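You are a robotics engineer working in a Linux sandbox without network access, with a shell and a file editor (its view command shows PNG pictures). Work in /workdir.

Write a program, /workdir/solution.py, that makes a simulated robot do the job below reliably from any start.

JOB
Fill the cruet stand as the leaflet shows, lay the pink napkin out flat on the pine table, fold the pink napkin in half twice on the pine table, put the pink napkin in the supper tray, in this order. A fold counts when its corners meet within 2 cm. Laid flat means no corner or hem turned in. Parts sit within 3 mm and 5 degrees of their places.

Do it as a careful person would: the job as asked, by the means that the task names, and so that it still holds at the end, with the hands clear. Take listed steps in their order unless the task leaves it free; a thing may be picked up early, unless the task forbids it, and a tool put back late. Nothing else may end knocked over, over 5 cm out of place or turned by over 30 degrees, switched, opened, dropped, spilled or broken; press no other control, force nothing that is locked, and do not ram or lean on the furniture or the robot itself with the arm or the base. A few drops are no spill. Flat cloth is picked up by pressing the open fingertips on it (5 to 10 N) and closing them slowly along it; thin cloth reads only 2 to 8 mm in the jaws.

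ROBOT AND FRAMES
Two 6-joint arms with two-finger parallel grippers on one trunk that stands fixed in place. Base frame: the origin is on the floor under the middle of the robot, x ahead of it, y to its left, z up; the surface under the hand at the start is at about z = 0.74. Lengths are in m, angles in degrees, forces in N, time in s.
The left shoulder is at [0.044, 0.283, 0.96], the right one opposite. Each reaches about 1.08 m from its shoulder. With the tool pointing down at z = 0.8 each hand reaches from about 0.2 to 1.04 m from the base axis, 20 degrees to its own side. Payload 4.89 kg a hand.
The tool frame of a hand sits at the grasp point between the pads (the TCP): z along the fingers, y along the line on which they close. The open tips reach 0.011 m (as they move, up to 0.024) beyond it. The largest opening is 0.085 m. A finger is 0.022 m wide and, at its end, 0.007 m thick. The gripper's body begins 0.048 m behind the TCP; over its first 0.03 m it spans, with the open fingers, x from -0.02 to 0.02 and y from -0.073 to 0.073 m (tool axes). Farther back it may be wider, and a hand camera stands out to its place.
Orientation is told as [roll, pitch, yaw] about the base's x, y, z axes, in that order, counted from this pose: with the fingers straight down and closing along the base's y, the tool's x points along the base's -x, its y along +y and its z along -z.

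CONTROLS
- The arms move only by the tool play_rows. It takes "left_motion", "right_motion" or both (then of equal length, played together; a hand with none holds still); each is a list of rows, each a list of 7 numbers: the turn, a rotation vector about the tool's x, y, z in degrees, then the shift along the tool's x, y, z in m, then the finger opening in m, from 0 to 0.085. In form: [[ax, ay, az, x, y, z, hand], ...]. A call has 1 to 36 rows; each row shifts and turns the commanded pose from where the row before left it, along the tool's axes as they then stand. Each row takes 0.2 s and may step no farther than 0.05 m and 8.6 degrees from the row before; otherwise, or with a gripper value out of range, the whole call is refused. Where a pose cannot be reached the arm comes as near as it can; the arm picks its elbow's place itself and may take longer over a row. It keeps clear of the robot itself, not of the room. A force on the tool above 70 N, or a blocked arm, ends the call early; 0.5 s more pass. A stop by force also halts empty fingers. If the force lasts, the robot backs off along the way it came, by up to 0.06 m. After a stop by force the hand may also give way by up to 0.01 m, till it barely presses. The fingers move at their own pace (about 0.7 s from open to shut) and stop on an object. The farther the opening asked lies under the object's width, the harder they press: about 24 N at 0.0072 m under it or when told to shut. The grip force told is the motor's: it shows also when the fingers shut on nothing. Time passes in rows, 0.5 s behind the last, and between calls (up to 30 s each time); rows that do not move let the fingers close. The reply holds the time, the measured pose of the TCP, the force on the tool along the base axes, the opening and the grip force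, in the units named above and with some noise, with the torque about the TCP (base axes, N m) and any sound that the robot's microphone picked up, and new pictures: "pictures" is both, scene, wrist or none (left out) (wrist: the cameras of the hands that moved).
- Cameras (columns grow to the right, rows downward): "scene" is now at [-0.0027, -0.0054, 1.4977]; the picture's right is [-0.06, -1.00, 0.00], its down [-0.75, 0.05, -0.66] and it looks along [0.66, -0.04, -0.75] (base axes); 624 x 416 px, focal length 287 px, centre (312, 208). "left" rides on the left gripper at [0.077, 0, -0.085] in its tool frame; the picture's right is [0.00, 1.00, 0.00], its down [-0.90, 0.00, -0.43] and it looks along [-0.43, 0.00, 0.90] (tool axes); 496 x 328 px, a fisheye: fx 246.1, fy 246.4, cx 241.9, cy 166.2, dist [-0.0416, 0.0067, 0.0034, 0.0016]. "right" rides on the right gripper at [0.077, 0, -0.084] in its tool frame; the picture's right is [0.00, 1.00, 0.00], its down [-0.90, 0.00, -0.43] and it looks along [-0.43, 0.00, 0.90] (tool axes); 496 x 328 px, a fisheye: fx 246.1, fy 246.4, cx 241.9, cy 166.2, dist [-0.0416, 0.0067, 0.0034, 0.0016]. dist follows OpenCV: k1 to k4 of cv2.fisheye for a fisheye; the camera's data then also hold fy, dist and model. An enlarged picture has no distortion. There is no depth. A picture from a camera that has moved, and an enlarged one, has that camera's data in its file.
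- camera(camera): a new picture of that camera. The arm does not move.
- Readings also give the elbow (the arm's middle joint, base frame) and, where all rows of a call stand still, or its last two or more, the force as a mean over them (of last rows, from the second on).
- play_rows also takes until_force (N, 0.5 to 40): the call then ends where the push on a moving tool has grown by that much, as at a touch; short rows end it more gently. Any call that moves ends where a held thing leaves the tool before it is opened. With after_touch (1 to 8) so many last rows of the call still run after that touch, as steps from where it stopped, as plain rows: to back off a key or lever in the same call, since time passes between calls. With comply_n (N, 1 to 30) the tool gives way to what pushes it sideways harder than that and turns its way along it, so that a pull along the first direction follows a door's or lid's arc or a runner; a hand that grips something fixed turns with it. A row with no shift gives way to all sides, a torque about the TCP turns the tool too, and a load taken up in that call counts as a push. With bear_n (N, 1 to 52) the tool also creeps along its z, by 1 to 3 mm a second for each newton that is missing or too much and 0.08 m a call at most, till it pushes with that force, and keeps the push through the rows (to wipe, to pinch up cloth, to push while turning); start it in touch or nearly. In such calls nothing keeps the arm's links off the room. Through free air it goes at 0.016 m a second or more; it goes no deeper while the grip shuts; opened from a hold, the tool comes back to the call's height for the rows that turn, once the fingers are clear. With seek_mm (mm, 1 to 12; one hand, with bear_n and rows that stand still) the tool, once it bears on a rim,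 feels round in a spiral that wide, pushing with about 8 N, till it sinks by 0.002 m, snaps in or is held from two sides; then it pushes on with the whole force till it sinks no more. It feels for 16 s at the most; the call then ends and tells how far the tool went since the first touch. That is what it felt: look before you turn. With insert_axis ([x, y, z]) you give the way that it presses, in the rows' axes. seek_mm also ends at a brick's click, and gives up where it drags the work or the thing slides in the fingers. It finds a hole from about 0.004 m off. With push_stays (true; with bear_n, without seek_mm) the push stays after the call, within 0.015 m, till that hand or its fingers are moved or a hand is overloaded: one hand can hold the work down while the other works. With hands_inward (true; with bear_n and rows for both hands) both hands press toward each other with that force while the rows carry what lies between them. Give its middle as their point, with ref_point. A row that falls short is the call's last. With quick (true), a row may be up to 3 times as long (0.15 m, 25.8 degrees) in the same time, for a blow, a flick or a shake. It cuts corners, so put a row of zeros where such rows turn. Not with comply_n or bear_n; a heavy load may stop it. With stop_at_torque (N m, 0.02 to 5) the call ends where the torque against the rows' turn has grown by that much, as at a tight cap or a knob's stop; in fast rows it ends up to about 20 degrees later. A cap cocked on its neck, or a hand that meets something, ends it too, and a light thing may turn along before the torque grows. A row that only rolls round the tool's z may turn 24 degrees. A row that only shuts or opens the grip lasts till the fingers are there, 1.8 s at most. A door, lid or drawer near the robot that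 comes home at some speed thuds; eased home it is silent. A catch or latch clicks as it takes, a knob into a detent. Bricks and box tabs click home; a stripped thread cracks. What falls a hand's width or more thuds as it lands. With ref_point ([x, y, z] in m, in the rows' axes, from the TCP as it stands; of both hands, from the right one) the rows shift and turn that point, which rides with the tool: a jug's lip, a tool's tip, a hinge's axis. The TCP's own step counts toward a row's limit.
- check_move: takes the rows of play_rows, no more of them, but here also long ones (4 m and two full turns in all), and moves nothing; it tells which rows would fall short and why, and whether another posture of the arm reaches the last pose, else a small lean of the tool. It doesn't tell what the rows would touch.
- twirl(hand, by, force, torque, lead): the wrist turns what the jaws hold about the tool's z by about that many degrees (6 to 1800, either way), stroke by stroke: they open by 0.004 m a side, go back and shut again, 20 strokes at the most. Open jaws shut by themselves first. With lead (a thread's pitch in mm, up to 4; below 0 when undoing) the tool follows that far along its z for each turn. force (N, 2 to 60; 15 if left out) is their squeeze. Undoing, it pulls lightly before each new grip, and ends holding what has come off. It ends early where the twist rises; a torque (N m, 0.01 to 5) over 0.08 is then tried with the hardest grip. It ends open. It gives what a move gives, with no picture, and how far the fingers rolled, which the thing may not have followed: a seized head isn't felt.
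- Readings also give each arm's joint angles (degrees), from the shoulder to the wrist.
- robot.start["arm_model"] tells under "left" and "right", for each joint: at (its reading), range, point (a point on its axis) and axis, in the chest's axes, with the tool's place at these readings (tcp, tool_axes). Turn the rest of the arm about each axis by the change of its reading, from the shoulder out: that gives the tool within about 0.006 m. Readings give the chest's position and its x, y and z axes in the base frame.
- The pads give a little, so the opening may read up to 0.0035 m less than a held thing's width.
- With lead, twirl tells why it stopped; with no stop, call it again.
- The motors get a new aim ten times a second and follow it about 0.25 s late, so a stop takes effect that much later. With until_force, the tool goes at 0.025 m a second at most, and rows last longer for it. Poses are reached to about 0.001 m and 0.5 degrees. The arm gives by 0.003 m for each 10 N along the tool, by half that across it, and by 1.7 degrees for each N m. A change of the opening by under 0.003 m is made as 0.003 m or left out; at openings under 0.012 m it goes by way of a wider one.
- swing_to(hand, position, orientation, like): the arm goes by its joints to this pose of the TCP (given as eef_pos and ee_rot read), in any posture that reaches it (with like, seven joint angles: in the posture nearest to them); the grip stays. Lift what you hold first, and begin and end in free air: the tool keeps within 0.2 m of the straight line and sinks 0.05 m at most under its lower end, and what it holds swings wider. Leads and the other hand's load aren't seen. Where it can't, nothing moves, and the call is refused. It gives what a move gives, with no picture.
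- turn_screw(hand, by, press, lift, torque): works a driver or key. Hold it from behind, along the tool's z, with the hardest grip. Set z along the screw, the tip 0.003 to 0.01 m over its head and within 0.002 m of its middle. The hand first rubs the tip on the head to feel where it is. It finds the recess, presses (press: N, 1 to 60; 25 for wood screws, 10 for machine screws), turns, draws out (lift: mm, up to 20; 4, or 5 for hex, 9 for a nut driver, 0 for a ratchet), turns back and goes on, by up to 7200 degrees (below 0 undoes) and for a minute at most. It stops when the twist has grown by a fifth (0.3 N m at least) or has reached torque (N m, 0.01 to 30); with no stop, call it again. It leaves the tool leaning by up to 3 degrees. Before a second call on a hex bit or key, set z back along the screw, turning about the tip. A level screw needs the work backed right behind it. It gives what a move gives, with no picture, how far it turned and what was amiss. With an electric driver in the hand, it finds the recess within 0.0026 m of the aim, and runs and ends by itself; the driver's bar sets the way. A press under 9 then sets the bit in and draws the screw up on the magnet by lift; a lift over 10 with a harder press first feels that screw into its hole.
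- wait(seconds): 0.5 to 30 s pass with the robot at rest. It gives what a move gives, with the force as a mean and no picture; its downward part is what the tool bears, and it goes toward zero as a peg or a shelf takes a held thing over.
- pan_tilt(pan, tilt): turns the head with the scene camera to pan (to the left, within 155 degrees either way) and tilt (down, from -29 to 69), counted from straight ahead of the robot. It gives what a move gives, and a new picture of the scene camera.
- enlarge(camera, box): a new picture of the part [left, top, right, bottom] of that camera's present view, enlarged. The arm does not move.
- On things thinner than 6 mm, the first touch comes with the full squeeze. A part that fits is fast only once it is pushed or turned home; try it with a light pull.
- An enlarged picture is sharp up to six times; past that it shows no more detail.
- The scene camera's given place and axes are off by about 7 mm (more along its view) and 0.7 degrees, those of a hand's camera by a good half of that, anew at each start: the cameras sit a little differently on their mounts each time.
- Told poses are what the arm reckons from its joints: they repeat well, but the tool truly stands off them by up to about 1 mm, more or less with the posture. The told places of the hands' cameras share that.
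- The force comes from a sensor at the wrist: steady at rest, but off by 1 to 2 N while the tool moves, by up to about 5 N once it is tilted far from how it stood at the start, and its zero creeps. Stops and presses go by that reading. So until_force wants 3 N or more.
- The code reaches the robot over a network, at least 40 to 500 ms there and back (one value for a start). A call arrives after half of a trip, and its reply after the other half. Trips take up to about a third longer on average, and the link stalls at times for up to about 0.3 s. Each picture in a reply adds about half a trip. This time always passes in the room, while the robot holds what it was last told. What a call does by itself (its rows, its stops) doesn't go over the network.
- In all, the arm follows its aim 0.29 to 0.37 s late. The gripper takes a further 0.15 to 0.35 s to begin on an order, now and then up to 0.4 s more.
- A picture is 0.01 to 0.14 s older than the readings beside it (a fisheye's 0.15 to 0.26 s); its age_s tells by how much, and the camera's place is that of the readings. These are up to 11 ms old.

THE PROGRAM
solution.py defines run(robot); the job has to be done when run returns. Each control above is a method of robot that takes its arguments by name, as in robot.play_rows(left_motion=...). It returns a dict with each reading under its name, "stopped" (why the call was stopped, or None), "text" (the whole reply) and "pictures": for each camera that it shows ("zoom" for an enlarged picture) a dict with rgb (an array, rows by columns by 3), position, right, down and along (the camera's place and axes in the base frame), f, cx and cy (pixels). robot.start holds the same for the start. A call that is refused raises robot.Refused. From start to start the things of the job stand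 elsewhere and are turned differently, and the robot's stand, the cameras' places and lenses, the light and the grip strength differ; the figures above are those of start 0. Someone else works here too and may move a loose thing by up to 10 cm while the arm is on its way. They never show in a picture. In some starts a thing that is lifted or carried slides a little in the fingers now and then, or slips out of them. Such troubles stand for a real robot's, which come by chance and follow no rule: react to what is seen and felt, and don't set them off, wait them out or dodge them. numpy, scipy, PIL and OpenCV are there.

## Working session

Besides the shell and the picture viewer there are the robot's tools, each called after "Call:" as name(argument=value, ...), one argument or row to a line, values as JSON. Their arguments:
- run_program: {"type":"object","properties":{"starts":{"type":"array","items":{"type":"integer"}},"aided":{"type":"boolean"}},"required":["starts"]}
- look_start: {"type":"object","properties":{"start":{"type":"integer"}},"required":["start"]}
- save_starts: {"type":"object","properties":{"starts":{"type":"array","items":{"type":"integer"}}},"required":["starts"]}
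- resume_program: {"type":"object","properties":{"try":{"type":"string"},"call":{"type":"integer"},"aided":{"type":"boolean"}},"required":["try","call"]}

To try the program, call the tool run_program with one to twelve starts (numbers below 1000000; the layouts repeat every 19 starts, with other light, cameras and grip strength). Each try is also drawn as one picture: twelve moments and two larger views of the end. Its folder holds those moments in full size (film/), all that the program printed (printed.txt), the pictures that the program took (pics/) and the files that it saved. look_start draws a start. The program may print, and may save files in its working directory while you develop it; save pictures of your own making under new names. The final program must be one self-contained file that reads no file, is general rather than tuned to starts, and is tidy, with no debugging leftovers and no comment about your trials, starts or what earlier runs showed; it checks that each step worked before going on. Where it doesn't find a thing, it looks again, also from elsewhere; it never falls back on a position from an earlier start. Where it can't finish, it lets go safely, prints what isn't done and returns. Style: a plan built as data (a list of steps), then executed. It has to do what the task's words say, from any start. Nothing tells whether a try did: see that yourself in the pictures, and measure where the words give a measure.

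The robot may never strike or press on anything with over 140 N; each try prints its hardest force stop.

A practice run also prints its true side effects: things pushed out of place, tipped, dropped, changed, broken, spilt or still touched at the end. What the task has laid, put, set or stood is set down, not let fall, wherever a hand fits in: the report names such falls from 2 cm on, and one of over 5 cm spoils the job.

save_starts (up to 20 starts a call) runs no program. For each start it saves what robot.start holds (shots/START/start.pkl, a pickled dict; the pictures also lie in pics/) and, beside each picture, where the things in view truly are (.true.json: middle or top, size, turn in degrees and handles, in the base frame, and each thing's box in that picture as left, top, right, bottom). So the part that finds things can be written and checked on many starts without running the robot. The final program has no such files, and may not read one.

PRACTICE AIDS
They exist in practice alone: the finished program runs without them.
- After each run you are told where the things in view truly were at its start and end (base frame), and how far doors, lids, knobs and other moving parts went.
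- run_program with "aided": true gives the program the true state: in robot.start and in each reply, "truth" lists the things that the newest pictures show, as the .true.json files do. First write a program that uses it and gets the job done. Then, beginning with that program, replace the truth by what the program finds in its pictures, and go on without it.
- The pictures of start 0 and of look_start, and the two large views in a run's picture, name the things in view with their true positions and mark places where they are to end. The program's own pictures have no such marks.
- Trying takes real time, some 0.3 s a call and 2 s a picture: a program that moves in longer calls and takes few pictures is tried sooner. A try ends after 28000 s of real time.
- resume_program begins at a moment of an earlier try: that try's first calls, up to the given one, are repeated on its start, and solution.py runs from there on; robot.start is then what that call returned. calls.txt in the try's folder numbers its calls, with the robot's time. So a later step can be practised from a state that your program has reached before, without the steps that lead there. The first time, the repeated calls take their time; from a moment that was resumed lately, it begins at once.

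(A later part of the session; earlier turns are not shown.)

```bash
cd /workdir; cat dev/p7_*.py dev/p9_*.py dev/dbg.py dev/lg.sh dev/xr.py dev/mk.sh
```

```text
# ---------------------------------------------------------------- seeing the napkin

NAPKIN, FIRST_STRIPE, STRIPE_WIDTH = 0.312, 0.062, 0.018
CLOTH_CELL = 0.001

# inward: the unit vector that halves the corner; merit: near 1 for a true corner that lies open.
Corner = namedtuple("Corner", "tip inward merit")


def meeting_point(first, second):
    """Where the straight lines through two sets of points cross."""
    normals = [np.linalg.svd(points - points.mean(0))[2][1] for points in (first, second)]
    if abs(np.linalg.det(normals)) < 0.3:
        return (first[0] + second[0]) / 2
    return np.linalg.solve(normals, [normal @ points.mean(0) for normal, points in zip(normals, (first, second))])


class Cloth:
    """The napkin from above: its patch on a fine map, its outline in steps of 1 mm, and its corners."""

    def __init__(self, grid, mask, pink):
        self.grid, self.mask, self.pink = grid, mask, pink
        self.area = float(mask.sum()) * grid.cell ** 2
        self.centre = grid.xy[mask].mean(0)
        contour = max(cv2.findContours(mask.astype(np.uint8), cv2.RETR_EXTERNAL, cv2.CHAIN_APPROX_NONE)[0], key=len)
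        points = ndimage.gaussian_filter1d(grid.places(contour[:, 0]), 1.5, axis=0, mode="wrap")
        if cv2.contourArea(points.astype(np.float32), oriented=True) < 0:
            points = points[::-1]
        points = np.vstack([points, points[:1]])
        length = np.append(0, np.cumsum(np.linalg.norm(np.diff(points, axis=0), axis=1)))
        self.outline = np.column_stack([np.interp(np.arange(0, length[-1], 0.001), length, column) for column in points.T])
        self.corners = self._find_corners()

    def _stretch(self, start, first, last):
        """The outline from so many to so many mm beyond a point of it; counter-clockwise if they are positive."""
        return self.outline[(start + np.arange(first, last, np.sign(last - first))) % len(self.outline)]

    def _angles(self, span):
        ahead, behind = (np.roll(self.outline, shift, 0) - self.outline for shift in (-span, span))
        return np.degrees(np.arctan2(behind[:, 1], behind[:, 0]) - np.arctan2(ahead[:, 1], ahead[:, 0])) % 360

    def _stripe_match(self, index, way):
        """How well the outline on one side of a point shows a hem's first stripe."""
        hem = self._stretch(index, 0, 110 * way)
        along = way * (self._stretch(index, 3 * way, 113 * way) - self._stretch(index, -3 * way, 107 * way))
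        inside = hem + 0.005 * along[:, ::-1] * [-1, 1] / np.linalg.norm(along, axis=1, keepdims=True)
        pink = sample(self.pink, self.grid.pixels(inside))
        return float(max(pink[start:start + 12].mean() for start in range(46, 68)) - 2 * pink[6:40].mean() - 0.5 * pink[90:].mean())

    def _find_corners(self):
        near, far = self._angles(12), self._angles(40)
        blunt = (2 * near + far) / 3
        corners = []
        for index in np.flatnonzero((blunt == ndimage.minimum_filter1d(blunt, 41, mode="wrap")) & (blunt < 135)):
            sides = [self._stretch(index, 4 * way, 22 * way) for way in (1, -1)]
            tip = meeting_point(*sides)
            tip = tip if distance(tip, self.outline[index]) < 0.004 else self.outline[index]
            inward = unit(sum(unit(side[-1] - tip) for side in sides))
            square = np.exp(-((near[index] - 93) / 35) ** 2 - ((far[index] - 86) / 35) ** 2)
            stripes = np.mean([max(self._stripe_match(index, way), 0.0) for way in (1, -1)])
            corners.append(Corner(tip, inward, float(0.4 * square + 0.3 * stripes + 0.3 * square * stripes)))
        return sorted(corners, key=lambda corner: -corner.merit)

    def quad(self):
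        """The corners of the patch taken as a four-sided one: near left, near right, far right, far left."""
        centre, size, angle = cv2.minAreaRect(self.outline.astype(np.float32))
        turns = round(angle / 90)
        half = np.array(size[::-1] if turns % 2 else size) / 2
        box = np.roll(Frame(np.array(centre), angle - 90 * turns).corners(half), -1, 0)
        return [self.corner_near(place) for place in box]

    def corner_near(self, place):
        nearest = self.outline[np.linalg.norm(self.outline - place, axis=1).argmin()]
        return min(self.corners + [Corner(nearest, unit(self.centre - nearest), 0.0)],
                   key=lambda corner: distance(corner.tip, place) + 0.02 * (corner.merit == 0))

    def measures(self):
        """The quad's sides, from the near one on, and the farthest that the outline strays from them."""
        tips = np.array([corner.tip for corner in self.quad()])
        polygon = tips.astype(np.float32)
        stray = max(abs(cv2.pointPolygonTest(polygon, tuple(point), True)) for point in self.outline[::3])
        return np.linalg.norm(np.roll(tips, -1, 0) - tips, axis=1), stray

    def is_folded(self, times):
        """Whether the outline is that of the napkin laid flat and then folded in half so many times."""
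        sides, stray = self.measures()
        note("  shape?", times, sides, stray, [round(corner.merit, 2) for corner in self.quad()])
        wanted = NAPKIN / np.array([(1, 1), (1, 2), (2, 2)][times] * 2)
        fits = any(np.all(np.abs(np.roll(sides, turn) - wanted - 0.002) < 0.015) for turn in (0, 1))
        return fits and stray < 0.013 and (times > 0 or min(corner.merit for corner in self.quad()) > 0.45)


def look_at_napkin(scene, around, reach=0.24):
    """The napkin as the scene camera sees it past the arms, or None."""
    rig = scene.rig
    view = rig.close_up("scene", box_around(around, reach))
    sight = Sight([view])
    grid = Grid.around(around, reach + 0.04, CLOTH_CELL)
    solids = [solid for hand in HANDS for solid in rig.arm_solids(hand) + hand_solids(rig.pose(hand), 0.004)]
    solids += scene.contents(scene.stand) if scene.stand else []
    hidden, _ = view.from_above(grid, 0.002, covered_by(view, solids))
    allowed = scene.is_open_table(grid.xy) | scene.is_open_table(grid.xy + [0.02, 0.0])
    mask = cloth_mask(sight, grid, 0.002, allowed & (hidden < 0.5))
    cloth = None if mask is None else Cloth(grid, mask, sight.map(grid, ["pink"], 0.002))
    show_cloth(view, cloth)
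    return cloth


def cloth_in_close_view(view, wood, grid):
    """The cells that are bluer than the wood round them, which glare makes paler in places."""
    tint, seen = view.from_above(grid, 0.002, log_colours(cv2.GaussianBlur(view.rgb, (0, 0), 0.6)) - wood)
    blue = cv2.GaussianBlur(tint[..., 2], (0, 0), 1.5)
    low = np.clip(cv2.erode(blue, disc(9)), 0.0, 0.2)
    high = np.clip(cv2.dilate(blue, disc(9)), low + 0.18, 0.45)
    return seen & (tint[..., 2] > np.maximum((low + high) / 2, 0.17)) & (tint[..., 1] > -0.36)


def sight_corner(scene, hand, corner, reach):
    """The napkin's corner within reach of this one, as the hand's camera sees it now; or None."""
    view, grid = scene.rig.picture(hand), Grid.around(corner.tip, reach + 0.05, CLOTH_CELL)
    hidden, _ = view.from_above(grid, 0.002, covered_by(view, finger_solids(scene.rig.pose(hand))))
    pale = cloth_in_close_view(view, scene.wood[hand], grid) & (hidden < 0.5) & scene.is_open_table(grid.xy)
    labels, count = ndimage.label(morph(pale, cv2.MORPH_OPEN, 1))
    inside = np.linalg.norm(grid.xy - corner.tip - 0.03 * corner.inward, axis=-1) < 0.03
    amounts = ndimage.sum(inside, labels, np.arange(1, count + 1)) * grid.cell ** 2
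    if not count or amounts.max() < 0.0002:
        show_corner(view, grid, None, corner, None)
        return None
    patch = Cloth(grid, ndimage.binary_fill_holes(labels == 1 + amounts.argmax()), np.zeros(grid.shape, np.float32))
    fitting = [found for found in patch.corners if distance(found.tip, corner.tip) < reach and found.inward @ corner.inward > 0.7]
    found = min(fitting, key=lambda found: found.tip @ corner.inward + 0.3 * distance(found.tip, corner.tip), default=None)
    show_corner(view, grid, patch, corner, found)
    return found


def stripe_ahead(view, frame, height):
    """How far ahead of the frame's middle, along its first axis, the view shows a stripe run across."""
    lane = Grid((0.005, -0.01), (0.085, 0.01), 0.0005)
    redness = log_colours(sample(view.rgb, view.project(at_height(frame.to_base(lane.xy), height))))[..., 1].mean(1)
    width = int(STRIPE_WIDTH / lane.cell)
    pattern = np.concatenate([-np.ones(width // 3), np.full(width, 2 / 3), -np.ones(width // 3)])
    return lane.low[0] + (np.correlate(redness, pattern).argmax() + (len(pattern) - 1) / 2) * lane.cell


# ---------------------------------------------------------------- the plan

Step = namedtuple("Step", "words action arguments", defaults=((),))

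PLAN = [
    Step("look over the table", survey),
    *(Step(f"set the {name} in its place", seat_part, (name,)) for name in PARTS),
    Step("make room for the napkin", make_room),
    Step("lay the napkin out flat", spread_napkin),
    Step("fold the napkin in half", first_fold),
    Step("fold the napkin in half again", second_fold),
    Step("put the tray back", put_tray_back),
    Step("put the napkin in the tray", put_in_tray),
]


def run(robot):
    scene = Scene(Rig(robot))
    for step in PLAN:
        for attempt in range(2):
            note("STEP", step.words)
            try:
                step.action(scene, *step.arguments)
                break
            except Trouble as trouble:
                print(f"{step.words}: {trouble}")
                if isinstance(trouble, Spoilt) or step.action is put_in_tray:
                    break
                let_go(scene, HANDS, 0.06)
                scene.look_over()
        else:
            if step.action is not seat_part:
                break
    scene.park()


# ======== dev only
import time as _t, json as _j, pickle as _p, traceback as _tb
_log=open('log.txt','w'); _t0=_t.time(); _S={'clock':0,'n':0,'truth':{}}
np.set_printoptions(precision=4,suppress=True,linewidth=200)
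def _f(x): return f'{x:.4g}' if isinstance(x,float) else str(x)
def note(*a):
    _log.write(f"[{_S['n']} {_t.time()-_t0:.0f}s sim{_S['clock']:.0f}] "+' '.join(_f(x) for x in a)+'\n'); _log.flush()
_print=print
def print(*a): note('PRINT',*a); _print(*a)
def keep(name,rgb): cv2.imwrite(f"k{_S['n']:03d}_{name}.jpg",np.clip(rgb,0,255).astype(np.uint8)[...,::-1])
def truth(name): return _S['truth'].get(name)
def _take(r):
    t=r.get('truth')
    if t:
        for x in (t['things'] if isinstance(t,dict) else t): _S['truth'].setdefault(x['name'],{}).update(x)
class _Spy:
    def __init__(s,r): s._r=r; s.start=r.start; s.Refused=r.Refused; s._c=open('moves.txt','w'); _take(r.start); _j.dump(r.start.get('truth'),open('truth.json','w'))
    def __getattr__(s,k):
        def call(**kw):
            r=getattr(s._r,k)(**kw); _S['n']+=1; _S['clock']=r.get('clock',_S['clock']); _take(r)
            hs=[h for h in HANDS if h+'_motion' in kw or k=='wait'] if k!='check_move' else []
            s._c.write(f"{_S['n']} t{_S['clock']} {k} "+' '.join(f'{a}={len(b) if a.endswith("motion") else b}' for a,b in kw.items())+' '+' '.join(f"{h[0].upper()} {r[h+'_eef_pos']} {r[h+'_ee_rot']} F{r[h+'_contact_force']} w{r[h+'_gripper_width']} g{r[h+'_grip_force']}" for h in hs)+f" {r.get('stopped') or ''}\n"); s._c.flush()
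            if k=='play_rows' and 'last_text' not in _S: _S['last_text']=1; s._c.write(r['text']+'\n'+str(list(r))+'\n')
            if r.get('stopped') or 'sound' in r.get('text','').lower(): note('  stop',r.get('stopped'),[l for l in r['text'].split('\n') if 'sound' in l.lower()])
            return r
        return call
_run=run
_init=Scene.__init__
def _init2(s,rig): _init(s,rig); _S['scene']=s
Scene.__init__=_init2
def run(robot):
    try: _run(_Spy(robot))
    except Exception: note('CRASH',_tb.format_exc()); _print('CRASH')
    s=_S['scene']; _p.dump(dict(errors=s.rig.errors,table=tuple(s.table),wood=s.wood,**{k:getattr(s,k) and tuple(getattr(s,k)) for k in ('leaflet','tray','stand','bed','tray_home')},seated=s.seated,loose=s.loose),open('state.pkl','wb')); note('END')
import os as _os
START=int(_os.getcwd().split('start')[-1]) if 'start' in _os.getcwd() else -1
note('cwd',_os.getcwd())
def show_cloth(view,c):
    if c is None: note('CLOTH none'); return
    n=truth('pink napkin') or {}
    im=np.ascontiguousarray(view.from_above(c.grid,0.002)[0]); px=lambda p:tuple(np.round(c.grid.pixels(p)).astype(int))
    for p in c.outline[::6]: cv2.circle(im,px(p),0,(0,0,255),-1)
    for k in c.corners: cv2.line(im,px(k.tip),px(k.tip+0.012*k.inward),(0,120,0),1)
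    for p in n.get('own_corners',[]): cv2.circle(im,px(np.array(p)),4,(255,0,0),1)
    im=np.ascontiguousarray(im[::-1,::-1]); H,W=im.shape[:2]
    for k in c.corners: x,y=px(k.tip-0.018*k.inward); cv2.putText(im,f'{k.merit:.2f}',(W-x-15,H-y+4),0,0.45,(0,0,0),1,cv2.LINE_AA)
    keep('cloth',im); note('CLOTH area',c.area/0.09,'open',n.get('lies_open'),'top',n.get('top_z'),mm(np.array(n.get('own_corners',[[0,0,0]]))-[0,0,0.74]),'gaps',_gaps(n))
def snapshot(scene,xy,h,hands=False):
    scene.rig.close_up('scene',box_around(xy,0.2,h))
    if hands:
        for hand in HANDS: scene.rig.picture(hand)
def jaws(scene,hands):
    for hand in hands:
        p=scene.rig.pose(hand); t=p.position+p.axes[:,2]*0.024
        v=scene.rig.close_up(hand,[t+d for d in box_corners((-0.035,0.035),(-0.035,0.035),(-0.02,0.02))]); keep('jaw'+hand[0],v.rgb)
def mm(v): return np.round(np.asarray(v)*1000).astype(int).tolist()
def _gaps(n):
    if 'own_corners' not in n: return ''
    c=np.array(n['own_corners']); return mm(np.linalg.norm(c[:,None]-c,axis=-1)[np.triu_indices(4,1)])
def show_corner(view,grid,patch,corner,found):
    im=np.ascontiguousarray(cv2.resize(view.from_above(grid,0.002)[0],None,fx=2,fy=2)); px=lambda p:tuple(np.round(2*grid.pixels(p)+0.5).astype(int))
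    if patch is not None:
        for p in patch.outline[::4]: cv2.circle(im,px(p),0,(0,0,255),-1)
    cv2.circle(im,px(corner.tip),3,(255,255,0),1)
    if found: cv2.line(im,px(found.tip),px(found.tip+0.012*found.inward),(0,120,0),1)
    c=np.array((truth('pink napkin') or {}).get('own_corners',[[0,0,0]]))
    for p in c: cv2.circle(im,px(p),4,(255,0,0),1)
    keep('corner',im[::-1,::-1]); near=c[np.linalg.norm(c[:,:2]-corner.tip,axis=1)<0.045]
    note('  corner seen-expected',found and mm(found.tip-corner.tip),'true-expected',mm(near-[*corner.tip,0.74]))
def gauge(scene,tag):
    if truth('pink napkin'):
        scene.rig.robot.enlarge(camera='scene',box=[200,100,460,300]); n=truth('pink napkin'); note('  TRUE',tag,mm(np.array(n['own_corners'])-[0,0,0.74]),'gaps',_gaps(n),'top',n['top_z'],'tips',[mm(p.position+p.axes[:,2]*0.0245-[0,0,0.74]) for p in map(scene.rig.pose,HANDS)])
#!/bin/sh
# usage: lg.sh run start [grep-v pattern]
grep -v "held\|cwd\|  stop stopped in row .* the force on the tool changed${3:+\|$3}" /workdir/runs/$1_start$2/log.txt | sed 's/Corner(tip=array//g; s/inward=array//g; s/merit=//g; s/np.float64//g; s/\([0-9]\.[0-9][0-9][0-9]\)[0-9]*/\1/g; s/, /,/g; s/ sim[0-9]*\]/]/' | cut -c1-${W:-200}
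RUN=int(_os.getcwd().split('/')[-1].split('_')[0])
def resumed(robot,base):
    rig=Rig.__new__(Rig); rig.robot=robot; rig.reading=robot.start
    st=_p.load(open(f'/workdir/runs/{base}/state.pkl','rb')); rig.errors=st['errors']
    robot.start=dict(_p.load(open('/workdir/shots/%d/start.pkl'%(START%19),'rb')))
    rig.wait(0.5); robot.start.update({k:v for k,v in rig.reading.items() if k!='pictures'})
    robot.start['pictures']={c:robot.camera(camera=c)['pictures'][c] for c in ('scene','left','right')}
    rig.aim={h:rig.pose(h) for h in HANDS}; rig.lens=dict(robot.start['pictures'])
    scene=Scene(rig); scene.table=Frame(*st['table']); scene.wood=st['wood']
    c=scene.table.corners(TABLE_HALF); scene.grid=Grid(c.min(0),c.max(0),0.004)
    return scene
def own(scene):
    scene.rig.robot.enlarge(camera='scene',box=[200,100,460,300]); return np.array(truth('pink napkin')['own_corners'])
def scoop(scene,hand,edge,inward,opening,beyond,tilt,bias,force=7,steps=5,flip=None):
    """edge: point on the hem; bias 1 = inner finger stays, 0 symmetric, -1 outer stays"""
    rig=scene.rig
    yaw=min(wrap(heading(inward)+np.array([90,-90])),key=abs)
    axes=turn_about([*left_of(inward),0],-tilt)@tool_axes(yaw)
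    mid=edge+inward*(opening/2*np.cos(np.radians(tilt))-beyond)
    pose=tips_at(mid,0.012+(opening/2+0.007)*abs(np.sin(np.radians(tilt))),axes,opening)
    rig.go({hand:[pose._replace(position=pose.position+[0,0,0.1]),pose]},speed=0.2)
    rig.move({hand:[Pose()]*4},bear_n=force)
    p0=rig.pose(hand).position; t0=_S['clock']; y=axes[:,1]*np.sign(axes[:2,1]@inward)
    os_=list(np.linspace(opening,0,steps+1)[1:])
    rig.move({hand:[Pose(p0+y*(bias*(opening-o)/2+0.0003*(i+1)),None,o) for i,o in enumerate(os_)]},rest=3,bear_n=force)
    note('scoop',dict(opening=opening,beyond=beyond,tilt=tilt,bias=bias),'z',p0[2],rig.pose(hand).position[2],'w',rig.width(hand),'g',rig.squeeze(hand),'t',_S['clock']-t0)
    return axes
#!/bin/sh
cd /workdir; cat dev/p[0-9]_*.py dev/dbg.py "$@" > solution.py; python3 -c "import ast;ast.parse(open('/workdir/solution.py').read())"
```

```bash
cd /workdir; cat dev/p8_*.py
```

```text
# ---------------------------------------------------------------- taking hold of the napkin

PRESS_FORCE, EMPTY_JAWS = 8, 0.0008
OVERHANG, BITE = 0.021, 0.025
HANG_HEIGHT = 0.325


class Spoilt(Trouble):
    """The napkin does not lie as an earlier step should have left it."""


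def tips_at(xy, height, axes, opening=0.0):
    """The pose with the fingertips at this height over the table."""
    return Pose(at_height(xy, height) - axes[:, 2] * fingertip(opening), axes, opening)


def tips_of(rig, hand):
    aim = rig.aim[hand]
    return aim.position + aim.axes[:, 2] * fingertip(0.0)


def across_edge(hand, splay=0.0):
    """The axes with which the fingers close along x and the hand's camera is on the outside; splay tips the wrist outwards."""
    return turn_about([1, 0, 0], -splay * SIDE[hand]) @ tool_axes(-90 * SIDE[hand])


def posed(frame, place, height, axes, lean=0.0, opening=0.0):
    """The fingertips at this place of the frame, with axes that turn with it; lean tips the hand along its first axis."""
    return tips_at(frame.to_base(place), height, turn_about([0, 0, 1], frame.yaw) @ turn_about([0, 1, 0], lean) @ axes, opening)


def raised(pose, height):
    return pose._replace(position=pose.position + [0, 0, height])


def drawn_back(pose):
    return pose._replace(position=pose.position - 0.034 * pose.axes[:, 2])


def in_step(stations):
    return {hand: [station[hand] for station in stations] for hand in stations[0]}


def steepest_lean(scene, poses_at, leans):
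    """The first of these leans at which the hands are in reach and clear of the things on the table."""
    posts = scene.posts(cloth=False)
    for lean in leans:
        if all(reach_to_spare(hand, drawn_back(pose).position, pose.axes) > 0.006
               and room_left(hand_points(pose._replace(opening=max(pose.opening, 0.025))), posts) > 0.008
               for hand, pose in poses_at(lean).items()):
            return lean
    return leans[-1]


def check_held(rig, hands):
    note("  held", [(hand, rig.width(hand)) for hand in hands])
    for hand in hands:
        if rig.width(hand) < EMPTY_JAWS:
            raise Trouble(f"the {hand} hand does not hold the napkin")


def let_go(scene, hands, opening):
    """Open the fingers and draw them back along their own line."""
    rig = scene.rig
    rig.grip({hand: opening for hand in hands})
    paths = {hand: [drawn_back(rig.aim[hand])] for hand in hands}
    if rig.move(paths, speed=0.06):
        rig.move(paths, speed=0.06)


def pinch_pose(scene, hand, xy, closing, opening, turn):
    """The pose just over a pinch, the way round that leaves the most room; turn is how the hand will turn afterwards."""
    posts = scene.posts(cloth=False)

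    def merit(pose):
        yaws = np.array([0.0, turn]) + yaw_of(pose.axes)
        camera_out = SIDE[hand] * pose.axes[1, 0]
        return (min(room_left(hand_points(pose), posts), 0.015) + 0.002 * camera_out
                - 0.001 * max(np.abs(yaws + 10).max() - 135, 0))

    return max((tips_at(xy, 0.007, tool_axes(yaw), opening) for yaw in wrap(heading(closing) + np.array([90, -90]))), key=merit)


def pinch(scene, hand, corner, outward):
    """Press the open fingertips on a corner and close them along it. Returns the axes that make the corner point outward."""
    rig = scene.rig
    for opening, force in ((0.042, 11), (0.048, 14), (0.054, 17)):
        def over(corner):
            turn = wrap(heading(outward) - heading(-corner.inward))
            return pinch_pose(scene, hand, corner.tip + (0.016 + opening / 2) * corner.inward, corner.inward, opening, turn), turn

        scene.travel({hand: raised(over(corner)[0], 0.09)})
        corner = sight_corner(scene, hand, corner, 0.03)
        if corner is None:
            raise Trouble("the napkin's corner is not where it was")
        pose, turn = over(corner)
        rig.go({hand: [raised(pose, 0.06), pose]}, speed=0.12)
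        rig.move({hand: [Pose()] * 6}, bear_n=force)
        start = rig.aim[hand].position
        closing = [Pose(start + np.append(corner.inward, 0) * (opening - gap) / 4, None, gap) for gap in np.linspace(opening, 0.007, 6)]
        rig.move({hand: closing}, rest=1, bear_n=force)
        rig.grip({hand: 0.0})
        lift = {hand: [Pose(at_height(rig.aim[hand].position, 0.05))]}
        if rig.move(lift, speed=0.06):
            rig.move(lift, speed=0.06)
        note("  pinch", hand, opening, rig.width(hand))
        if rig.width(hand) > EMPTY_JAWS + 0.0004:
            return turn_about([0, 0, 1], turn) @ pose.axes
        let_go(scene, [hand], 0.04)
    raise Trouble("the fingers got no hold of the napkin's corner")


def hem_frame(left, right):
    """The frame in the middle between two corners, with its first axis into the napkin if the hem faces the robot."""
    return Frame((left.tip + right.tip) / 2, heading(left.tip - right.tip) - 90)


def slide(scene, fingers, start, goal, marks=None, level=0.0):
    """Press fingertips on a flat thing and move it as a whole from one frame to another.

    fingers gives each hand's place, axes and opening in the frame; marks, two pairs of a hand and a corner
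    of the napkin, by which the start is first set right; level, the height of what is pressed.
    """
    rig = scene.rig

    def poses(part, height):
        frame = Frame(start.centre + part * (goal.centre - start.centre), start.yaw + part * wrap(goal.yaw - start.yaw))
        return {hand: posed(frame, place, level + height, axes, opening=opening) for hand, (place, axes, opening) in fingers.items()}

    scene.travel(poses(0, 0.07))
    if marks:
        seen = [sight_corner(scene, hand, corner, 0.02) for hand, corner in marks]
        if None in seen:
            raise Trouble("the napkin is not where it was")
        expected, found = hem_frame(*(corner for _, corner in marks)), hem_frame(*seen)
        start = Frame(found.to_base(expected.to_local(start.centre)), start.yaw + found.yaw - expected.yaw)
    rig.go(in_step([poses(0, 0.025)]), speed=0.12)
    if rig.move(in_step([poses(0, 0.009)]), until_force=8):
        raise Trouble("the fingertips met something in their way")
    rig.move({hand: [Pose()] * 6 for hand in fingers}, bear_n=PRESS_FORCE)
    sunk = {hand: rig.aim[hand].position[2] - pose.position[2] for hand, pose in poses(0, 0.0).items()}
    way = max(distance(poses(0, 0)[hand].position, poses(1, 0)[hand].position) for hand in fingers)
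    count = int(np.clip(max(way / 0.012, abs(wrap(goal.yaw - start.yaw)) / 5), 2, ROWS_PER_CALL - 2))
    rig.go(in_step([{hand: raised(pose, sunk[hand]) for hand, pose in poses(part, 0.0).items()}
                    for part in np.arange(1, count + 1) / count]), rest=1, bear_n=PRESS_FORCE)
    rig.go(in_step([poses(1, 0.06)]))


def scoop_poses(bed, places, axes, lean, depth, height, opening):
    """The hands at their places along the table's edge, with the outer fingertip so far in from it and so high."""
    inner = direction(-lean) * opening / 2
    return {hand: posed(bed, [depth + inner[0], place], height + inner[1], axes[hand], lean, opening) for hand, place in places.items()}


def scoop(scene, places, axes, inset=None):
    """Take what hangs over the table's edge by its two faces; with an inset, so far in from its sides as the hands see them."""
    rig, bed = scene.rig, scene.bed
    lean = steepest_lean(scene, lambda lean: scoop_poses(bed, places, axes, lean, 0.0, 0.06, WIDE_OPEN), (-30, -26, -22, -18))

    def poses(depth, height, opening=WIDE_OPEN):
        return scoop_poses(bed, places, axes, lean, depth, height, opening)

    scene.travel(poses(-0.025, 0.05))
    for hand in places if inset else ():
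        side = Corner(bed.to_base([0.0, places[hand] + inset * SIDE[hand]]), direction(bed.yaw - 45 * SIDE[hand]), 0.0)
        side = sight_corner(scene, hand, side, 0.02)
        if side is None:
            raise Trouble("the napkin does not hang over the table's edge")
        places = {**places, hand: bed.to_local(side.tip)[1] - inset * SIDE[hand]}
    rig.go(in_step([poses(-0.03, -0.01), poses(-0.022, -0.032)]), speed=0.1)
    rig.go(in_step([poses(-0.004, -0.032), poses(-0.004, 0.002), poses(0.002, 0.006)]
                   + [poses(0.002, 0.006, opening) for opening in np.linspace(WIDE_OPEN, 0.008, 9)[1:]]), speed=0.05)
    rig.go(in_step([poses(0.002, 0.006, 0.0)]), rest=4)
    gauge(scene, f"scooped {lean}")
    check_held(rig, places)


def slide_hem_over_edge(scene, left, right):
    fingers = {hand: ([0.04, (distance(left.tip, right.tip) / 2 - 0.035) * SIDE[hand]], across_edge(hand), 0.0) for hand in HANDS}
    goal = Frame(scene.bed.to_base([-OVERHANG, 0.0]), scene.bed.yaw)
    slide(scene, fingers, hem_frame(left, right), goal, list(zip(HANDS, (left, right))))
    gauge(scene, "slid")


def scoop_both_ends(scene, width):
    """Take the end of this width that hangs over the edge in both hands. Returns their axes and their inset from its sides."""
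    inset, splay = (0.032, 0) if width > 0.22 else (0.018, 9)
    axes = {hand: across_edge(hand, splay) for hand in HANDS}
    scoop(scene, {hand: (width / 2 - inset) * SIDE[hand] for hand in HANDS}, axes, inset)
    return axes, inset


# ---------------------------------------------------------------- the bed: the napkin's place at the table's near edge

BED_DEPTH, ROOM_WANTED = NAPKIN + 0.018, 0.024


def choose_bed(scene):
    """The stretch of the table's near edge with the most room for the napkin and the hands, and how much that is."""
    posts = scene.posts(cloth=False)
    sheet = box_corners(np.linspace(0, BED_DEPTH, 21), np.linspace(-NAPKIN / 2, NAPKIN / 2, 21), [0])[:, :2]
    places, axes = {hand: 0.125 * SIDE[hand] for hand in HANDS}, {hand: across_edge(hand) for hand in HANDS}
    options = []
    for across in np.arange(-0.2, 0.201, 0.01):
        bed = Frame(scene.table.to_base([-TABLE_HALF[0], scene.table.to_local([0.5, across])[1]]), scene.table.yaw)
        scooping = scoop_poses(bed, places, axes, -22, -0.032, 0.0, WIDE_OPEN)
        if all(reach_to_spare(hand, pose.position, pose.axes) > 0.008 for hand, pose in scooping.items()):
            laying = [posed(bed, [BED_DEPTH - BITE, places[hand]], 0.016, axes[hand], 20, 0.025) for hand in HANDS]
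            room = room_left(np.vstack([at_height(bed.to_base(sheet), 0.0), *map(hand_points, laying)]), posts)
            options.append((min(room, 0.04) + 0.2 * room - 0.08 * abs(across), room, bed))
    _, room, bed = max(options, key=lambda option: option[0])
    return bed, room


def shift_tray(scene, goal):
    """Slide the empty tray to this frame with the fingertips on its floor."""
    start = Frame(scene.tray.centre, wrap(scene.tray.yaw, 180))
    goal = Frame(goal.centre, start.yaw + wrap(goal.yaw - start.yaw, 180))
    slide(scene, {"right": ([0.0, 0.0], tool_axes(), 0.07)}, start, goal, level=TRAY_FLOOR)
    scene.look_over()
    note("  tray", scene.tray, goal)
    if not scene.tray or distance(scene.tray.centre, goal.centre) > 0.015 or abs(wrap(scene.tray.yaw - goal.yaw, 180)) > 10:
        raise Trouble("the tray has not followed the fingers")


def make_room(scene):
    """Choose the bed; where the tray leaves too little room for it, slide the tray aside for the time being."""
    scene.look_over()
    tray = scene.tray
    if not tray:
        raise Trouble("the tray is not in sight")
    options = []
    for shift in (0.0, 0.06, 0.09, 0.12):
        scene.tray = Frame(tray.centre - shift * left_of(direction(scene.table.yaw)), tray.yaw)
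        if not shift or scene.is_open_table(scene.tray.corners(TRAY_HALF)).all():
            bed, room = choose_bed(scene)
            options.append((min(room, ROOM_WANTED) - 0.05 * shift - 0.003 * (shift > 0), bed, scene.tray, room))
    _, scene.bed, goal, room = max(options, key=lambda option: option[0])
    note("  bed", scene.bed, room, goal.centre - tray.centre)
    scene.tray = tray
    if distance(goal.centre, tray.centre) > 0:
        scene.tray_home = scene.tray_home or tray
        shift_tray(scene, goal)


def put_tray_back(scene):
    if scene.tray_home:
        scene.look_over()
        if not scene.tray:
            raise Trouble("the tray is not in sight")
        shift_tray(scene, scene.tray_home)
        scene.tray_home = None


def find_napkin(scene):
    """Take the hands aside and look for the napkin on its bed, else all over the table."""
    scene.lift_hands(HANDS)
    scene.travel({hand: Pose(at_height(scene.bed.to_base([0.08, 0.38 * SIDE[hand]]), 0.22), tool_axes(-45 * SIDE[hand])) for hand in HANDS})
    around = scene.bed.to_base([NAPKIN / 2, 0.0])
    cloth = look_at_napkin(scene, around)
    if cloth is None or np.abs(cloth.outline - around).max() > 0.23:
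        scene.look_over()
        cloth = look_at_napkin(scene, scene.cloth.mean(0)) if len(scene.cloth) else None
    if cloth is None:
        raise Trouble("the napkin is not in sight")
    return cloth


def find_folded(scene, times):
    cloth = find_napkin(scene)
    if not cloth.is_folded(times):
        raise Spoilt(f"the napkin does not lie {('flat', 'folded in half', 'folded in four')[times]}")
    return cloth


# ---------------------------------------------------------------- laying the napkin out

def pair_merit(cloth, left, right):
    """How likely two corners are to be the ends of one hem that lies open, and to lie well for the hands."""
    span = distance(left.tip, right.tip)
    if not 0.08 < span < NAPKIN + 0.02:
        return -1.0
    hem = hem_frame(left, right)
    depth = hem.to_local(cloth.outline)[:, 0]
    uncrossed = direction(hem.yaw)[0]
    whole = span > NAPKIN - 0.014 and min(left.merit, right.merit) > 0.45
    return (left.merit + right.merit + span + 1.5 * whole - 8 * min(depth.max(), -depth.min())
            + 0.6 * uncrossed + 0.4 * uncrossed * np.sign(depth.mean()))


def pinch_pair(scene, cloth, left, right):
    """Pinch two corners, drawing the first one away to make room for the other hand. Returns the axes for hanging."""
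    rig = scene.rig
    way = -np.sign(hem_frame(left, right).to_local(cloth.centre)[0])
    outwards = {hand: unit([way, SIDE[hand]]) for hand in HANDS}
    corners = {"left": left, "right": right}
    first, second = sorted(HANDS, key=lambda hand: -corners[hand].merit)
    axes = {first: pinch(scene, first, corners[first], outwards[first])}
    apart = corners[first].tip - corners[second].tip
    goal = corners[second].tip + max(0.225, np.linalg.norm(apart) - 0.04) * unit(unit(apart) + [0, SIDE[first]])
    rig.go({first: [tips_at(goal, 0.035, axes[first])]}, speed=0.1)
    check_held(rig, [first])
    cloth = look_at_napkin(scene, cloth.centre, 0.22)
    if cloth:
        corners[second] = max(cloth.corners, default=corners[second],
                              key=lambda corner: corner.merit - 8 * distance(corner.tip, corners[second].tip))
    axes[second] = pinch(scene, second, corners[second], outwards[second])
    return axes


def hang_and_sweep(scene, axes, leans, opening):
    """Lift the napkin by two corners, draw the hem taut, and pull it onto the bed over the table's edge, which smooths it."""
    rig, bed = scene.rig, scene.bed
    tips = np.array([bed.to_local(tips_of(rig, hand)) for hand in HANDS])
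    span, depth = np.clip(distance(*tips) - 0.01, 0.17, NAPKIN - 0.08), float(np.clip(tips[:, 0].mean(), 0.04, 0.2))

    def poses(depth, height, lean=0.0):
        return {hand: posed(bed, [depth, span / 2 * SIDE[hand]], height, axes[hand], lean) for hand in HANDS}

    rig.go(in_step([poses(depth, 0.16), poses(0.06, HANG_HEIGHT)]), speed=0.18)
    check_held(rig, HANDS)
    span = NAPKIN
    rig.move(in_step([poses(0.06, HANG_HEIGHT)]), speed=0.01, until_force=3)
    span = distance(*(tips_of(rig, hand) for hand in HANDS)) - 0.005
    note("  taut", span)
    check_held(rig, HANDS)
    end = BED_DEPTH - BITE
    lean = steepest_lean(scene, lambda lean: poses(end, 0.016, lean), leans)
    rig.go(in_step([poses(0.06, HANG_HEIGHT), poses(-0.02, HANG_HEIGHT), poses(-0.02, 0.13)]), speed=0.18)
    rig.go(in_step([poses(0.05, 0.085), poses(0.13, 0.05, lean / 2), poses(end - 0.03, 0.03, lean), poses(end, 0.016, lean)]), speed=0.12)
    check_held(rig, HANDS)
    note("  lean", lean)
    let_go(scene, HANDS, opening)


def spread_once(scene, cloth):
    """One round of lifting the napkin by its best two corners and laying it down."""
    corners = [corner for corner in cloth.corners if scene.bed.to_local(corner.tip + 0.03 * corner.inward)[0] > -0.005]
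    left, right = max(itertools.permutations(corners, 2), key=lambda pair: pair_merit(cloth, *pair), default=(None, None))
    if left is None:
        raise Trouble("the napkin shows no two corners")
    hem, width = hem_frame(left, right), distance(left.tip, right.tip)
    note("  pair", left, right, pair_merit(cloth, left, right))
    square = all(corner.merit > 0.45 and corner.inward @ direction(hem.yaw - 45 * SIDE[hand]) > 0.9 for hand, corner in zip(HANDS, (left, right)))
    if square and width > 0.23 and abs(wrap(hem.yaw - scene.bed.yaw)) < 40:
        slide_hem_over_edge(scene, left, right)
        axes, _ = scoop_both_ends(scene, width)
        hang_and_sweep(scene, axes, (40, 30, 20, 10), 0.02)
    else:
        hang_and_sweep(scene, pinch_pair(scene, cloth, left, right), (20, 10, 0), 0.05)


def spread_napkin(scene):
    cloth = find_napkin(scene)
    for _ in range(4):
        if cloth.is_folded(0):
            return
        spread_once(scene, cloth)
        cloth = find_napkin(scene)
    if not cloth.is_folded(0):
        raise Trouble("the napkin does not lie flat")


# ---------------------------------------------------------------- folding

PULL_BACK, MEETING = 0.05, 0.004

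# How the held end comes down on the other: how far short of its goal, how high, and what share of the last lean.
DESCENT = ((0.13, 0.12, 0.35), (0.063, 0.08, 0.8), (0.026, 0.04, 1.0))


def bite_of(scene, hand, layers):
    """How much of the napkin's end the fingers have taken, told by how far ahead of them its first stripe lies."""
    fingertips = Frame(tips_of(scene.rig, hand)[:2], scene.bed.yaw)
    return FIRST_STRIPE - stripe_ahead(scene.rig.picture(hand), fingertips, 0.0025 * layers)


def fold_over(scene, width, lengths, layers):
    """Take the end that hangs over the edge and lay it on the far one; lengths are those of the left and right side."""
    rig, bed = scene.rig, scene.bed
    axes, inset = scoop_both_ends(scene, width)
    bites = np.array([bite_of(scene, hand, layers) for hand in HANDS])
    note("  bites", bites)
    if bites.min() < 0.008:
        raise Trouble("the fingers have taken too little of the napkin's end")
    across = np.array([bed.to_local(tips_of(rig, hand))[1] for hand in HANDS])
    outwards = inset * np.array([SIDE[hand] for hand in HANDS])
    far = np.column_stack([np.array(lengths) - bites - PULL_BACK, across + outwards])

    def poses(depths, height, lean, shift=0.0):
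        return {hand: posed(bed, [depth, place + shift], height, axes[hand], lean) for hand, depth, place in zip(HANDS, depths, across)}

    def over_goal(short, height, lean):
        return poses(far[:, 0] - bites - short, height, lean, np.mean(far[:, 1] - outwards - across))

    def far_corners():
        check_held(rig, HANDS)
        expected = [Corner(bed.to_base(place), -direction(bed.yaw + 45 * SIDE[hand]), 0.0) for hand, place in zip(HANDS, far)]
        return np.array([bed.to_local((sight_corner(scene, hand, corner, 0.03) or corner).tip) for hand, corner in zip(HANDS, expected)])

    lean = steepest_lean(scene, lambda lean: over_goal(-0.01, 0.016, lean), (45, 38, 30, 20))
    rig.go(in_step([poses([-PULL_BACK] * 2, 0.03, 0), poses([0.0] * 2, 0.075, 0)]), speed=0.1)
    lead = np.zeros(2)
    for _ in range(3):
        short, height, share = DESCENT[0]
        rig.go(in_step([over_goal(short, height, share * lean)]), speed=0.1, rest=2)
        far = far_corners()
        rig.go(in_step([over_goal(short - lead, height, share * lean) for short, height, share in DESCENT[1:]]
                       + [over_goal(0.0, 0.016, lean)]), speed=0.08, rest=2)
        gaps = far_corners()[:, 0] - far[:, 0]
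        note("  lean", lean, "gaps", gaps)
        gauge(scene, "landed")
        if gaps.max() < MEETING:
            break
        lead += gaps - 0.001
        far[:, 0] += gaps
        rig.go(in_step([over_goal(short, height, share * lean) for short, height, share in DESCENT[:0:-1]]), speed=0.1)
    let_go(scene, HANDS, 0.016 + 0.004 * layers)
    if gaps.max() > 2.5 * MEETING:
        raise Spoilt("the corners of the fold do not meet")


def first_fold(scene):
    cloth = find_folded(scene, 0)
    near_left, near_right, _, _ = cloth.quad()
    (width, right, _, left), _ = cloth.measures()
    slide_hem_over_edge(scene, near_left, near_right)
    fold_over(scene, width, (left, right), 1)
    find_folded(scene, 1)


def second_fold(scene):
    """Turn the folded napkin till one end hangs over the edge, and fold that end over."""
    bed, cloth = scene.bed, find_folded(scene, 1)
    corners, (sides, _) = cloth.quad(), cloth.measures()
    tips = np.array([corner.tip for corner in corners])
    half = max(sides[0] + sides[2], sides[1] + sides[3]) / 4
    if sides[0] > sides[1]:
        near, far = HANDS if bed.centre[1] > 0 else HANDS[::-1]
        along = SIDE[near] * (tips[1] + tips[2] - tips[0] - tips[3])
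        marks = list(zip(HANDS, corners[:2]))
    else:
        near, far = HANDS
        along = tips[2] + tips[3] - tips[0] - tips[1]
        marks = [(near, corners[0]), (far, corners[2])]
    fingers = {near: ([0.04 - half, 0.0], tool_axes(0), 0.0), far: ([half - 0.04, 0.0], tool_axes(90 * SIDE[near]), 0.0)}
    slide(scene, fingers, Frame(tips.mean(0), heading(along)), Frame(bed.to_base([half - OVERHANG, 0.0]), bed.yaw), marks)
    gauge(scene, "turned")
    fold_over(scene, NAPKIN / 2, (2 * half, 2 * half), 2)
    find_folded(scene, 2)


# ---------------------------------------------------------------- into the tray

# How the folded napkin is laid down: the fingertips' place along the tray and their height over its floor.
LAYING = ((0.06, 0.175), (0.05, 0.13), (0.005, 0.075), (-0.035, 0.035), (-0.055, 0.018))


def put_in_tray(scene):
    """Take the folded napkin by its last fold, and lay it into the tray with its open end first."""
    rig, bed, hand = scene.rig, scene.bed, "right"
    scene.look_over()
    if not scene.tray:
        raise Trouble("the tray is not in sight")
    left, right, _, _ = find_folded(scene, 2).quad()
    goal = Frame(bed.to_base([-OVERHANG - 0.004, -0.03]), bed.yaw)
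    slide(scene, {hand: ([0.06, 0.0], tool_axes(), WIDE_OPEN)}, hem_frame(left, right), goal, [(hand, left), (hand, right)], 0.004)
    gauge(scene, "slid")
    axes = across_edge(hand)
    scoop(scene, {hand: -0.03}, {hand: axes})
    rig.go({hand: [posed(bed, [0.0, -0.03], 0.06, axes, -20), posed(bed, [0.06, -0.03], 0.19, axes, -20)]}, speed=0.12)
    check_held(rig, [hand])
    tray = Frame(scene.tray.centre, wrap(scene.tray.yaw, 180))
    lean = steepest_lean(scene, lambda lean: {hand: posed(tray, [LAYING[-1][0], 0.0], 0.03, axes, lean)}, (-40, -30, -20))
    path = [posed(tray, [along, 0.0], TRAY_FLOOR + height, axes, lean) for along, height in LAYING]
    rig.go({hand: [raised(path[0], 0.01)]}, speed=0.15, rest=3)
    check_held(rig, [hand])
    gauge(scene, "hanging")
    rig.picture(hand)
    rig.go({hand: path}, speed=0.07, rest=1)
    gauge(scene, "laid")
    let_go(scene, [hand], 0.028)
    scene.park()
    cloth = look_at_napkin(scene, tray.centre)
    if cloth is None or not cloth.is_folded(2) or np.any(np.abs(tray.to_local(cloth.outline)) > TRAY_HALF):
        raise Trouble("the napkin does not lie folded in the tray")
```

```bash
cd /workdir; W=230 dev/lg.sh 042 0 "look \|grip \|review\|hole \|down \|seated\|corner seen" | tail -50
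```

```text
[143 428s] STEP set the mustard lid in its place
[167 494s] STEP make room for the napkin
[172 509s]   bed Frame(centre=array([ 0.450,-0.160]),yaw=(0.222)) 0.019 [ 0.000 -0.12  ]
[183 538s]   tray Frame(centre=array([ 0.725,-0.499]),yaw=165.0) Frame(centre=array([ 0.726 ,-0.507]),yaw=-15.0)
[183 538s] STEP lay the napkin out flat
[186 546s] CLOTH area 0.319 open 0.27 top 0.797 [[669,0,1],[736,-101,1],[603,-222,1],[529,-84,1]] gaps [121,232,163,180,208,157]
[186 546s]   shape? 0 [0.163 0.186 0.135 0.193] 0.035 [0.72,0.39,0.28,0.0]
[186 546s]   pair ([ 0.527,-0.083]),([ 0.925,-0.377]),0.715) ([ 0.607,-0.225]),([0.706,0.707]),0.385) 2.11
[193 575s]   pinch left 0.042 0.002
[195 583s] CLOTH area 0.247 open 0.36 top 0.797 [[671,2,1],[736,-101,1],[592,-223,1],[542,2,16]] gaps [122,238,130,189,220,231]
[202 638s]   pinch right 0.042 0.001
[204 664s]   taut 0.198
[206 700s]   lean 10
[211 718s] CLOTH area 0.878 open 0.78 top 0.767 [[541,17,1],[508,-287,1],[722,-288,26],[743,-43,1]] gaps [306,356,211,215,339,247]
[211 718s]   shape? 0 [0.304  0.258  0.302  0.250] 0.011 [0.9,0.89,0.32,0.21]
[211 718s]   pair ([0.541 ,0.017]),([ 0.581,-0.813]),0.901) ([ 0.508,-0.285 ]),([0.825 ,0.565]),0.892) 4.544
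[220 750s]   TRUE slid [[434,-9,-8],[432,-313,-8],[646,-292,26],[640,-47,1]] gaps [304,355,210,218,338,246] top 0.766 tips [[468,-43,56],[469,-277,56]]
[227 773s]   TRUE scooped -30 [[439,-13,24],[441,-312,23],[646,-292,26],[640,-47,1]] gaps [299,347,205,206,332,246] top 0.766 tips [[452,-45,7],[453,-283,6]]
[229 792s]   taut 0.249
[231 816s]   lean 10
[236 830s] CLOTH area 1.081 open 1 top 0.749 [[783,1,1],[783,-313,1],[467,-312,1],[470,-9,6]] gaps [314,445,313,316,436,303]
[236 830s]   shape? 0 [0.302 0.309 0.310 0.309] 0.007 [0.5,0.74,0.89,0.83]
[236 830s] STEP fold the napkin in half
[239 834s] CLOTH area 1.081 open 1 top 0.749 [[783,1,1],[783,-313,1],[467,-312,1],[470,-9,6]] gaps [314,445,313,316,436,303]
[239 834s]   shape? 0 [0.302 0.309 0.310 0.309] 0.007 [0.5,0.74,0.9,0.83]
[248 859s]   TRUE slid [[747,1,1],[747,-312,1],[432,-313,-5],[433,-9,1]] gaps [313,445,314,315,436,304] top 0.745 tips [[468,-43,56],[469,-276,56]]
[255 887s]   TRUE scooped -30 [[743,3,1],[747,-311,1],[439,-312,21],[444,-11,25]] gaps [314,438,300,309,427,301] top 0.765 tips [[452,-37,6],[453,-282,7]]
[257 892s]   bites [0.032 0.022]
[264 938s]   lean 30 gaps [0.     0.000]
[265 941s]   TRUE landed [[686,11,1],[699,-302,1],[676,-296,35],[665,4,30]] gaps [313,309,36,41,309,300] top 0.775 tips [[652,-21,15],[674,-267,16]]
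[270 956s] CLOTH area 0.542 open 0.5 top 0.755 [[686,11,1],[699,-302,2],[693,-298,11],[674,7,2]] gaps [313,309,13,12,310,306]
[270 956s]   shape? 1 [0.316 0.152 0.312 0.152] 0.006 [0.37,0.27,0.9,0.79]
[270 956s] STEP fold the napkin in half again
[273 962s] CLOTH area 0.542 open 0.5 top 0.755 [[686,11,1],[699,-302,2],[693,-298,11],[674,7,2]] gaps [313,309,13,12,310,306]
[273 962s]   shape? 1 [0.316 0.152 0.312 0.152] 0.006 [0.35,0.27,0.89,0.81]
[282 1005s]   TRUE turned [[743,-238,1],[431,-241,-7],[431,-235,7],[740,-226,2]] gaps [312,312,12,15,309,309] top 0.755 tips [[704,-160,56],[469,-160,57]]
[289 1039s]   TRUE scooped -30 [[742,-239,1],[440,-238,28],[439,-231,31],[738,-226,2]] gaps [303,305,14,8,299,300] top 0.774 tips [[454,-103,6],[453,-222,6]]
[291 1045s]   bites [0.035 0.035]
[298 1103s]   lean 30 gaps [-0.007  0.001]
[299 1107s]   TRUE landed [[684,-246,1],[660,-246,38],[661,-239,38],[682,-233,2]] gaps [44,44,13,7,44,42] top 0.786 tips [[663,-111,16],[648,-230,15]]
[304 1129s] CLOTH area 0.275 open 0.27 top 0.759 [[684,-246,1],[676,-252,12],[679,-244,2],[682,-234,2]] gaps [15,5,12,13,21,10]
[304 1129s]   shape? 2 [0.159 0.156 0.148 0.164] 0.013 [0.32,0.34,0.92,0.4]
[304 1129s] PRINT fold the napkin in half again: the napkin does not lie folded in four
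[304 1129s] STEP put the tray back
[320 1172s]   tray Frame(centre=array([ 0.721,-0.399]),yaw=165.0) Frame(centre=array([ 0.725,-0.387]),yaw=-15.0)
[320 1172s] STEP put the napkin in the tray
[326 1187s] CLOTH area 0.276 open 0.27 top 0.759 [[684,-246,1],[676,-252,12],[679,-244,2],[682,-234,2]] gaps [15,5,12,13,21,10]
[326 1187s]   shape? 2 [0.159 0.157 0.149 0.165] 0.013 [0.32,0.34,0.89,0.41]
[326 1187s] PRINT put the napkin in the tray: the napkin does not lie folded in four
[328 1192s] END
```

```bash
cd /workdir; W=230 dev/lg.sh 042 7 "look \|grip \|review\|hole \|down \|seated\|corner seen" | tail -22; ls runs/042_start0/k*cloth* runs/042_start7/k*cloth*
```

```text
[262 771s]   bites [0.029 0.030]
[269 806s]   lean 38 gaps [0.     0.001]
[270 807s]   TRUE landed [[739,159,1],[738,-154,1],[723,-148,38],[722,151,28]] gaps [313,310,33,40,307,299] top 0.778 tips [[706,125,16],[704,-120,16]]
[275 819s] CLOTH area 0.547 open 0.5 top 0.754 [[739,159,1],[738,-154,1],[734,-152,5],[729,154,2]] gaps [313,311,11,6,308,306]
[275 819s]   shape? 1 [0.320 0.154 0.312 0.154 ] 0.003 [0.33,0.37,0.84,0.83]
[275 819s] STEP fold the napkin in half again
[278 823s] CLOTH area 0.547 open 0.5 top 0.754 [[739,159,1],[738,-154,1],[734,-152,5],[729,154,2]] gaps [313,311,11,6,308,306]
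[278 823s]   shape? 1 [0.320 0.154 0.312 0.154 ] 0.003 [0.33,0.37,0.84,0.86]
[287 862s]   TRUE turned [[794,-78,1],[483,-79,-5],[484,-75,0],[788,-68,2]] gaps [311,310,12,6,305,304] top 0.754 tips [[754,-1,56],[518,0,56]]
[294 897s]   TRUE scooped -30 [[792,-78,1],[490,-76,27],[490,-71,29],[786,-68,2]] gaps [303,303,12,5,297,297] top 0.771 tips [[502,59,6],[501,-61,7]]
[296 899s]   bites [0.032 0.033]
[303 947s]   lean 38 gaps [0.     0.001]
[304 948s]   TRUE landed [[736,-84,1],[715,-80,34],[716,-75,34],[731,-74,2]] gaps [39,40,11,5,36,35] top 0.779 tips [[707,54,16],[700,-66,16]]
[309 965s] CLOTH area 0.281 open 0.26 top 0.764 [[735,-84,1],[727,-83,3],[728,-80,3],[731,-74,2]] gaps [8,8,11,3,10,7]
[309 965s]   shape? 2 [0.159 0.156 0.152  0.175] 0.016 [0.31,0.34,0.85,0.59]
[309 965s] PRINT fold the napkin in half again: the napkin does not lie folded in four
[309 965s] STEP put the tray back
[309 965s] STEP put the napkin in the tray
[317 980s] CLOTH area 0.281 open 0.26 top 0.764 [[735,-84,1],[727,-83,3],[728,-80,3],[731,-74,2]] gaps [8,8,11,3,10,7]
[317 980s]   shape? 2 [0.159 0.156 0.152  0.175] 0.017 [0.32,0.34,0.86,0.61]
[317 980s] PRINT put the napkin in the tray: the napkin does not lie folded in four
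[319 984s] END
runs/042_start0/k186_cloth.jpg
runs/042_start0/k195_cloth.jpg
runs/042_start0/k211_cloth.jpg
runs/042_start0/k236_cloth.jpg
runs/042_start0/k239_cloth.jpg
runs/042_start0/k270_cloth.jpg
runs/042_start0/k273_cloth.jpg
runs/042_start0/k304_cloth.jpg
runs/042_start0/k326_cloth.jpg
runs/042_start7/k191_cloth.jpg
runs/042_start7/k200_cloth.jpg
runs/042_start7/k216_cloth.jpg
runs/042_start7/k241_cloth.jpg
runs/042_start7/k244_cloth.jpg
runs/042_start7/k275_cloth.jpg
runs/042_start7/k278_cloth.jpg
runs/042_start7/k309_cloth.jpg
runs/042_start7/k317_cloth.jpg
```

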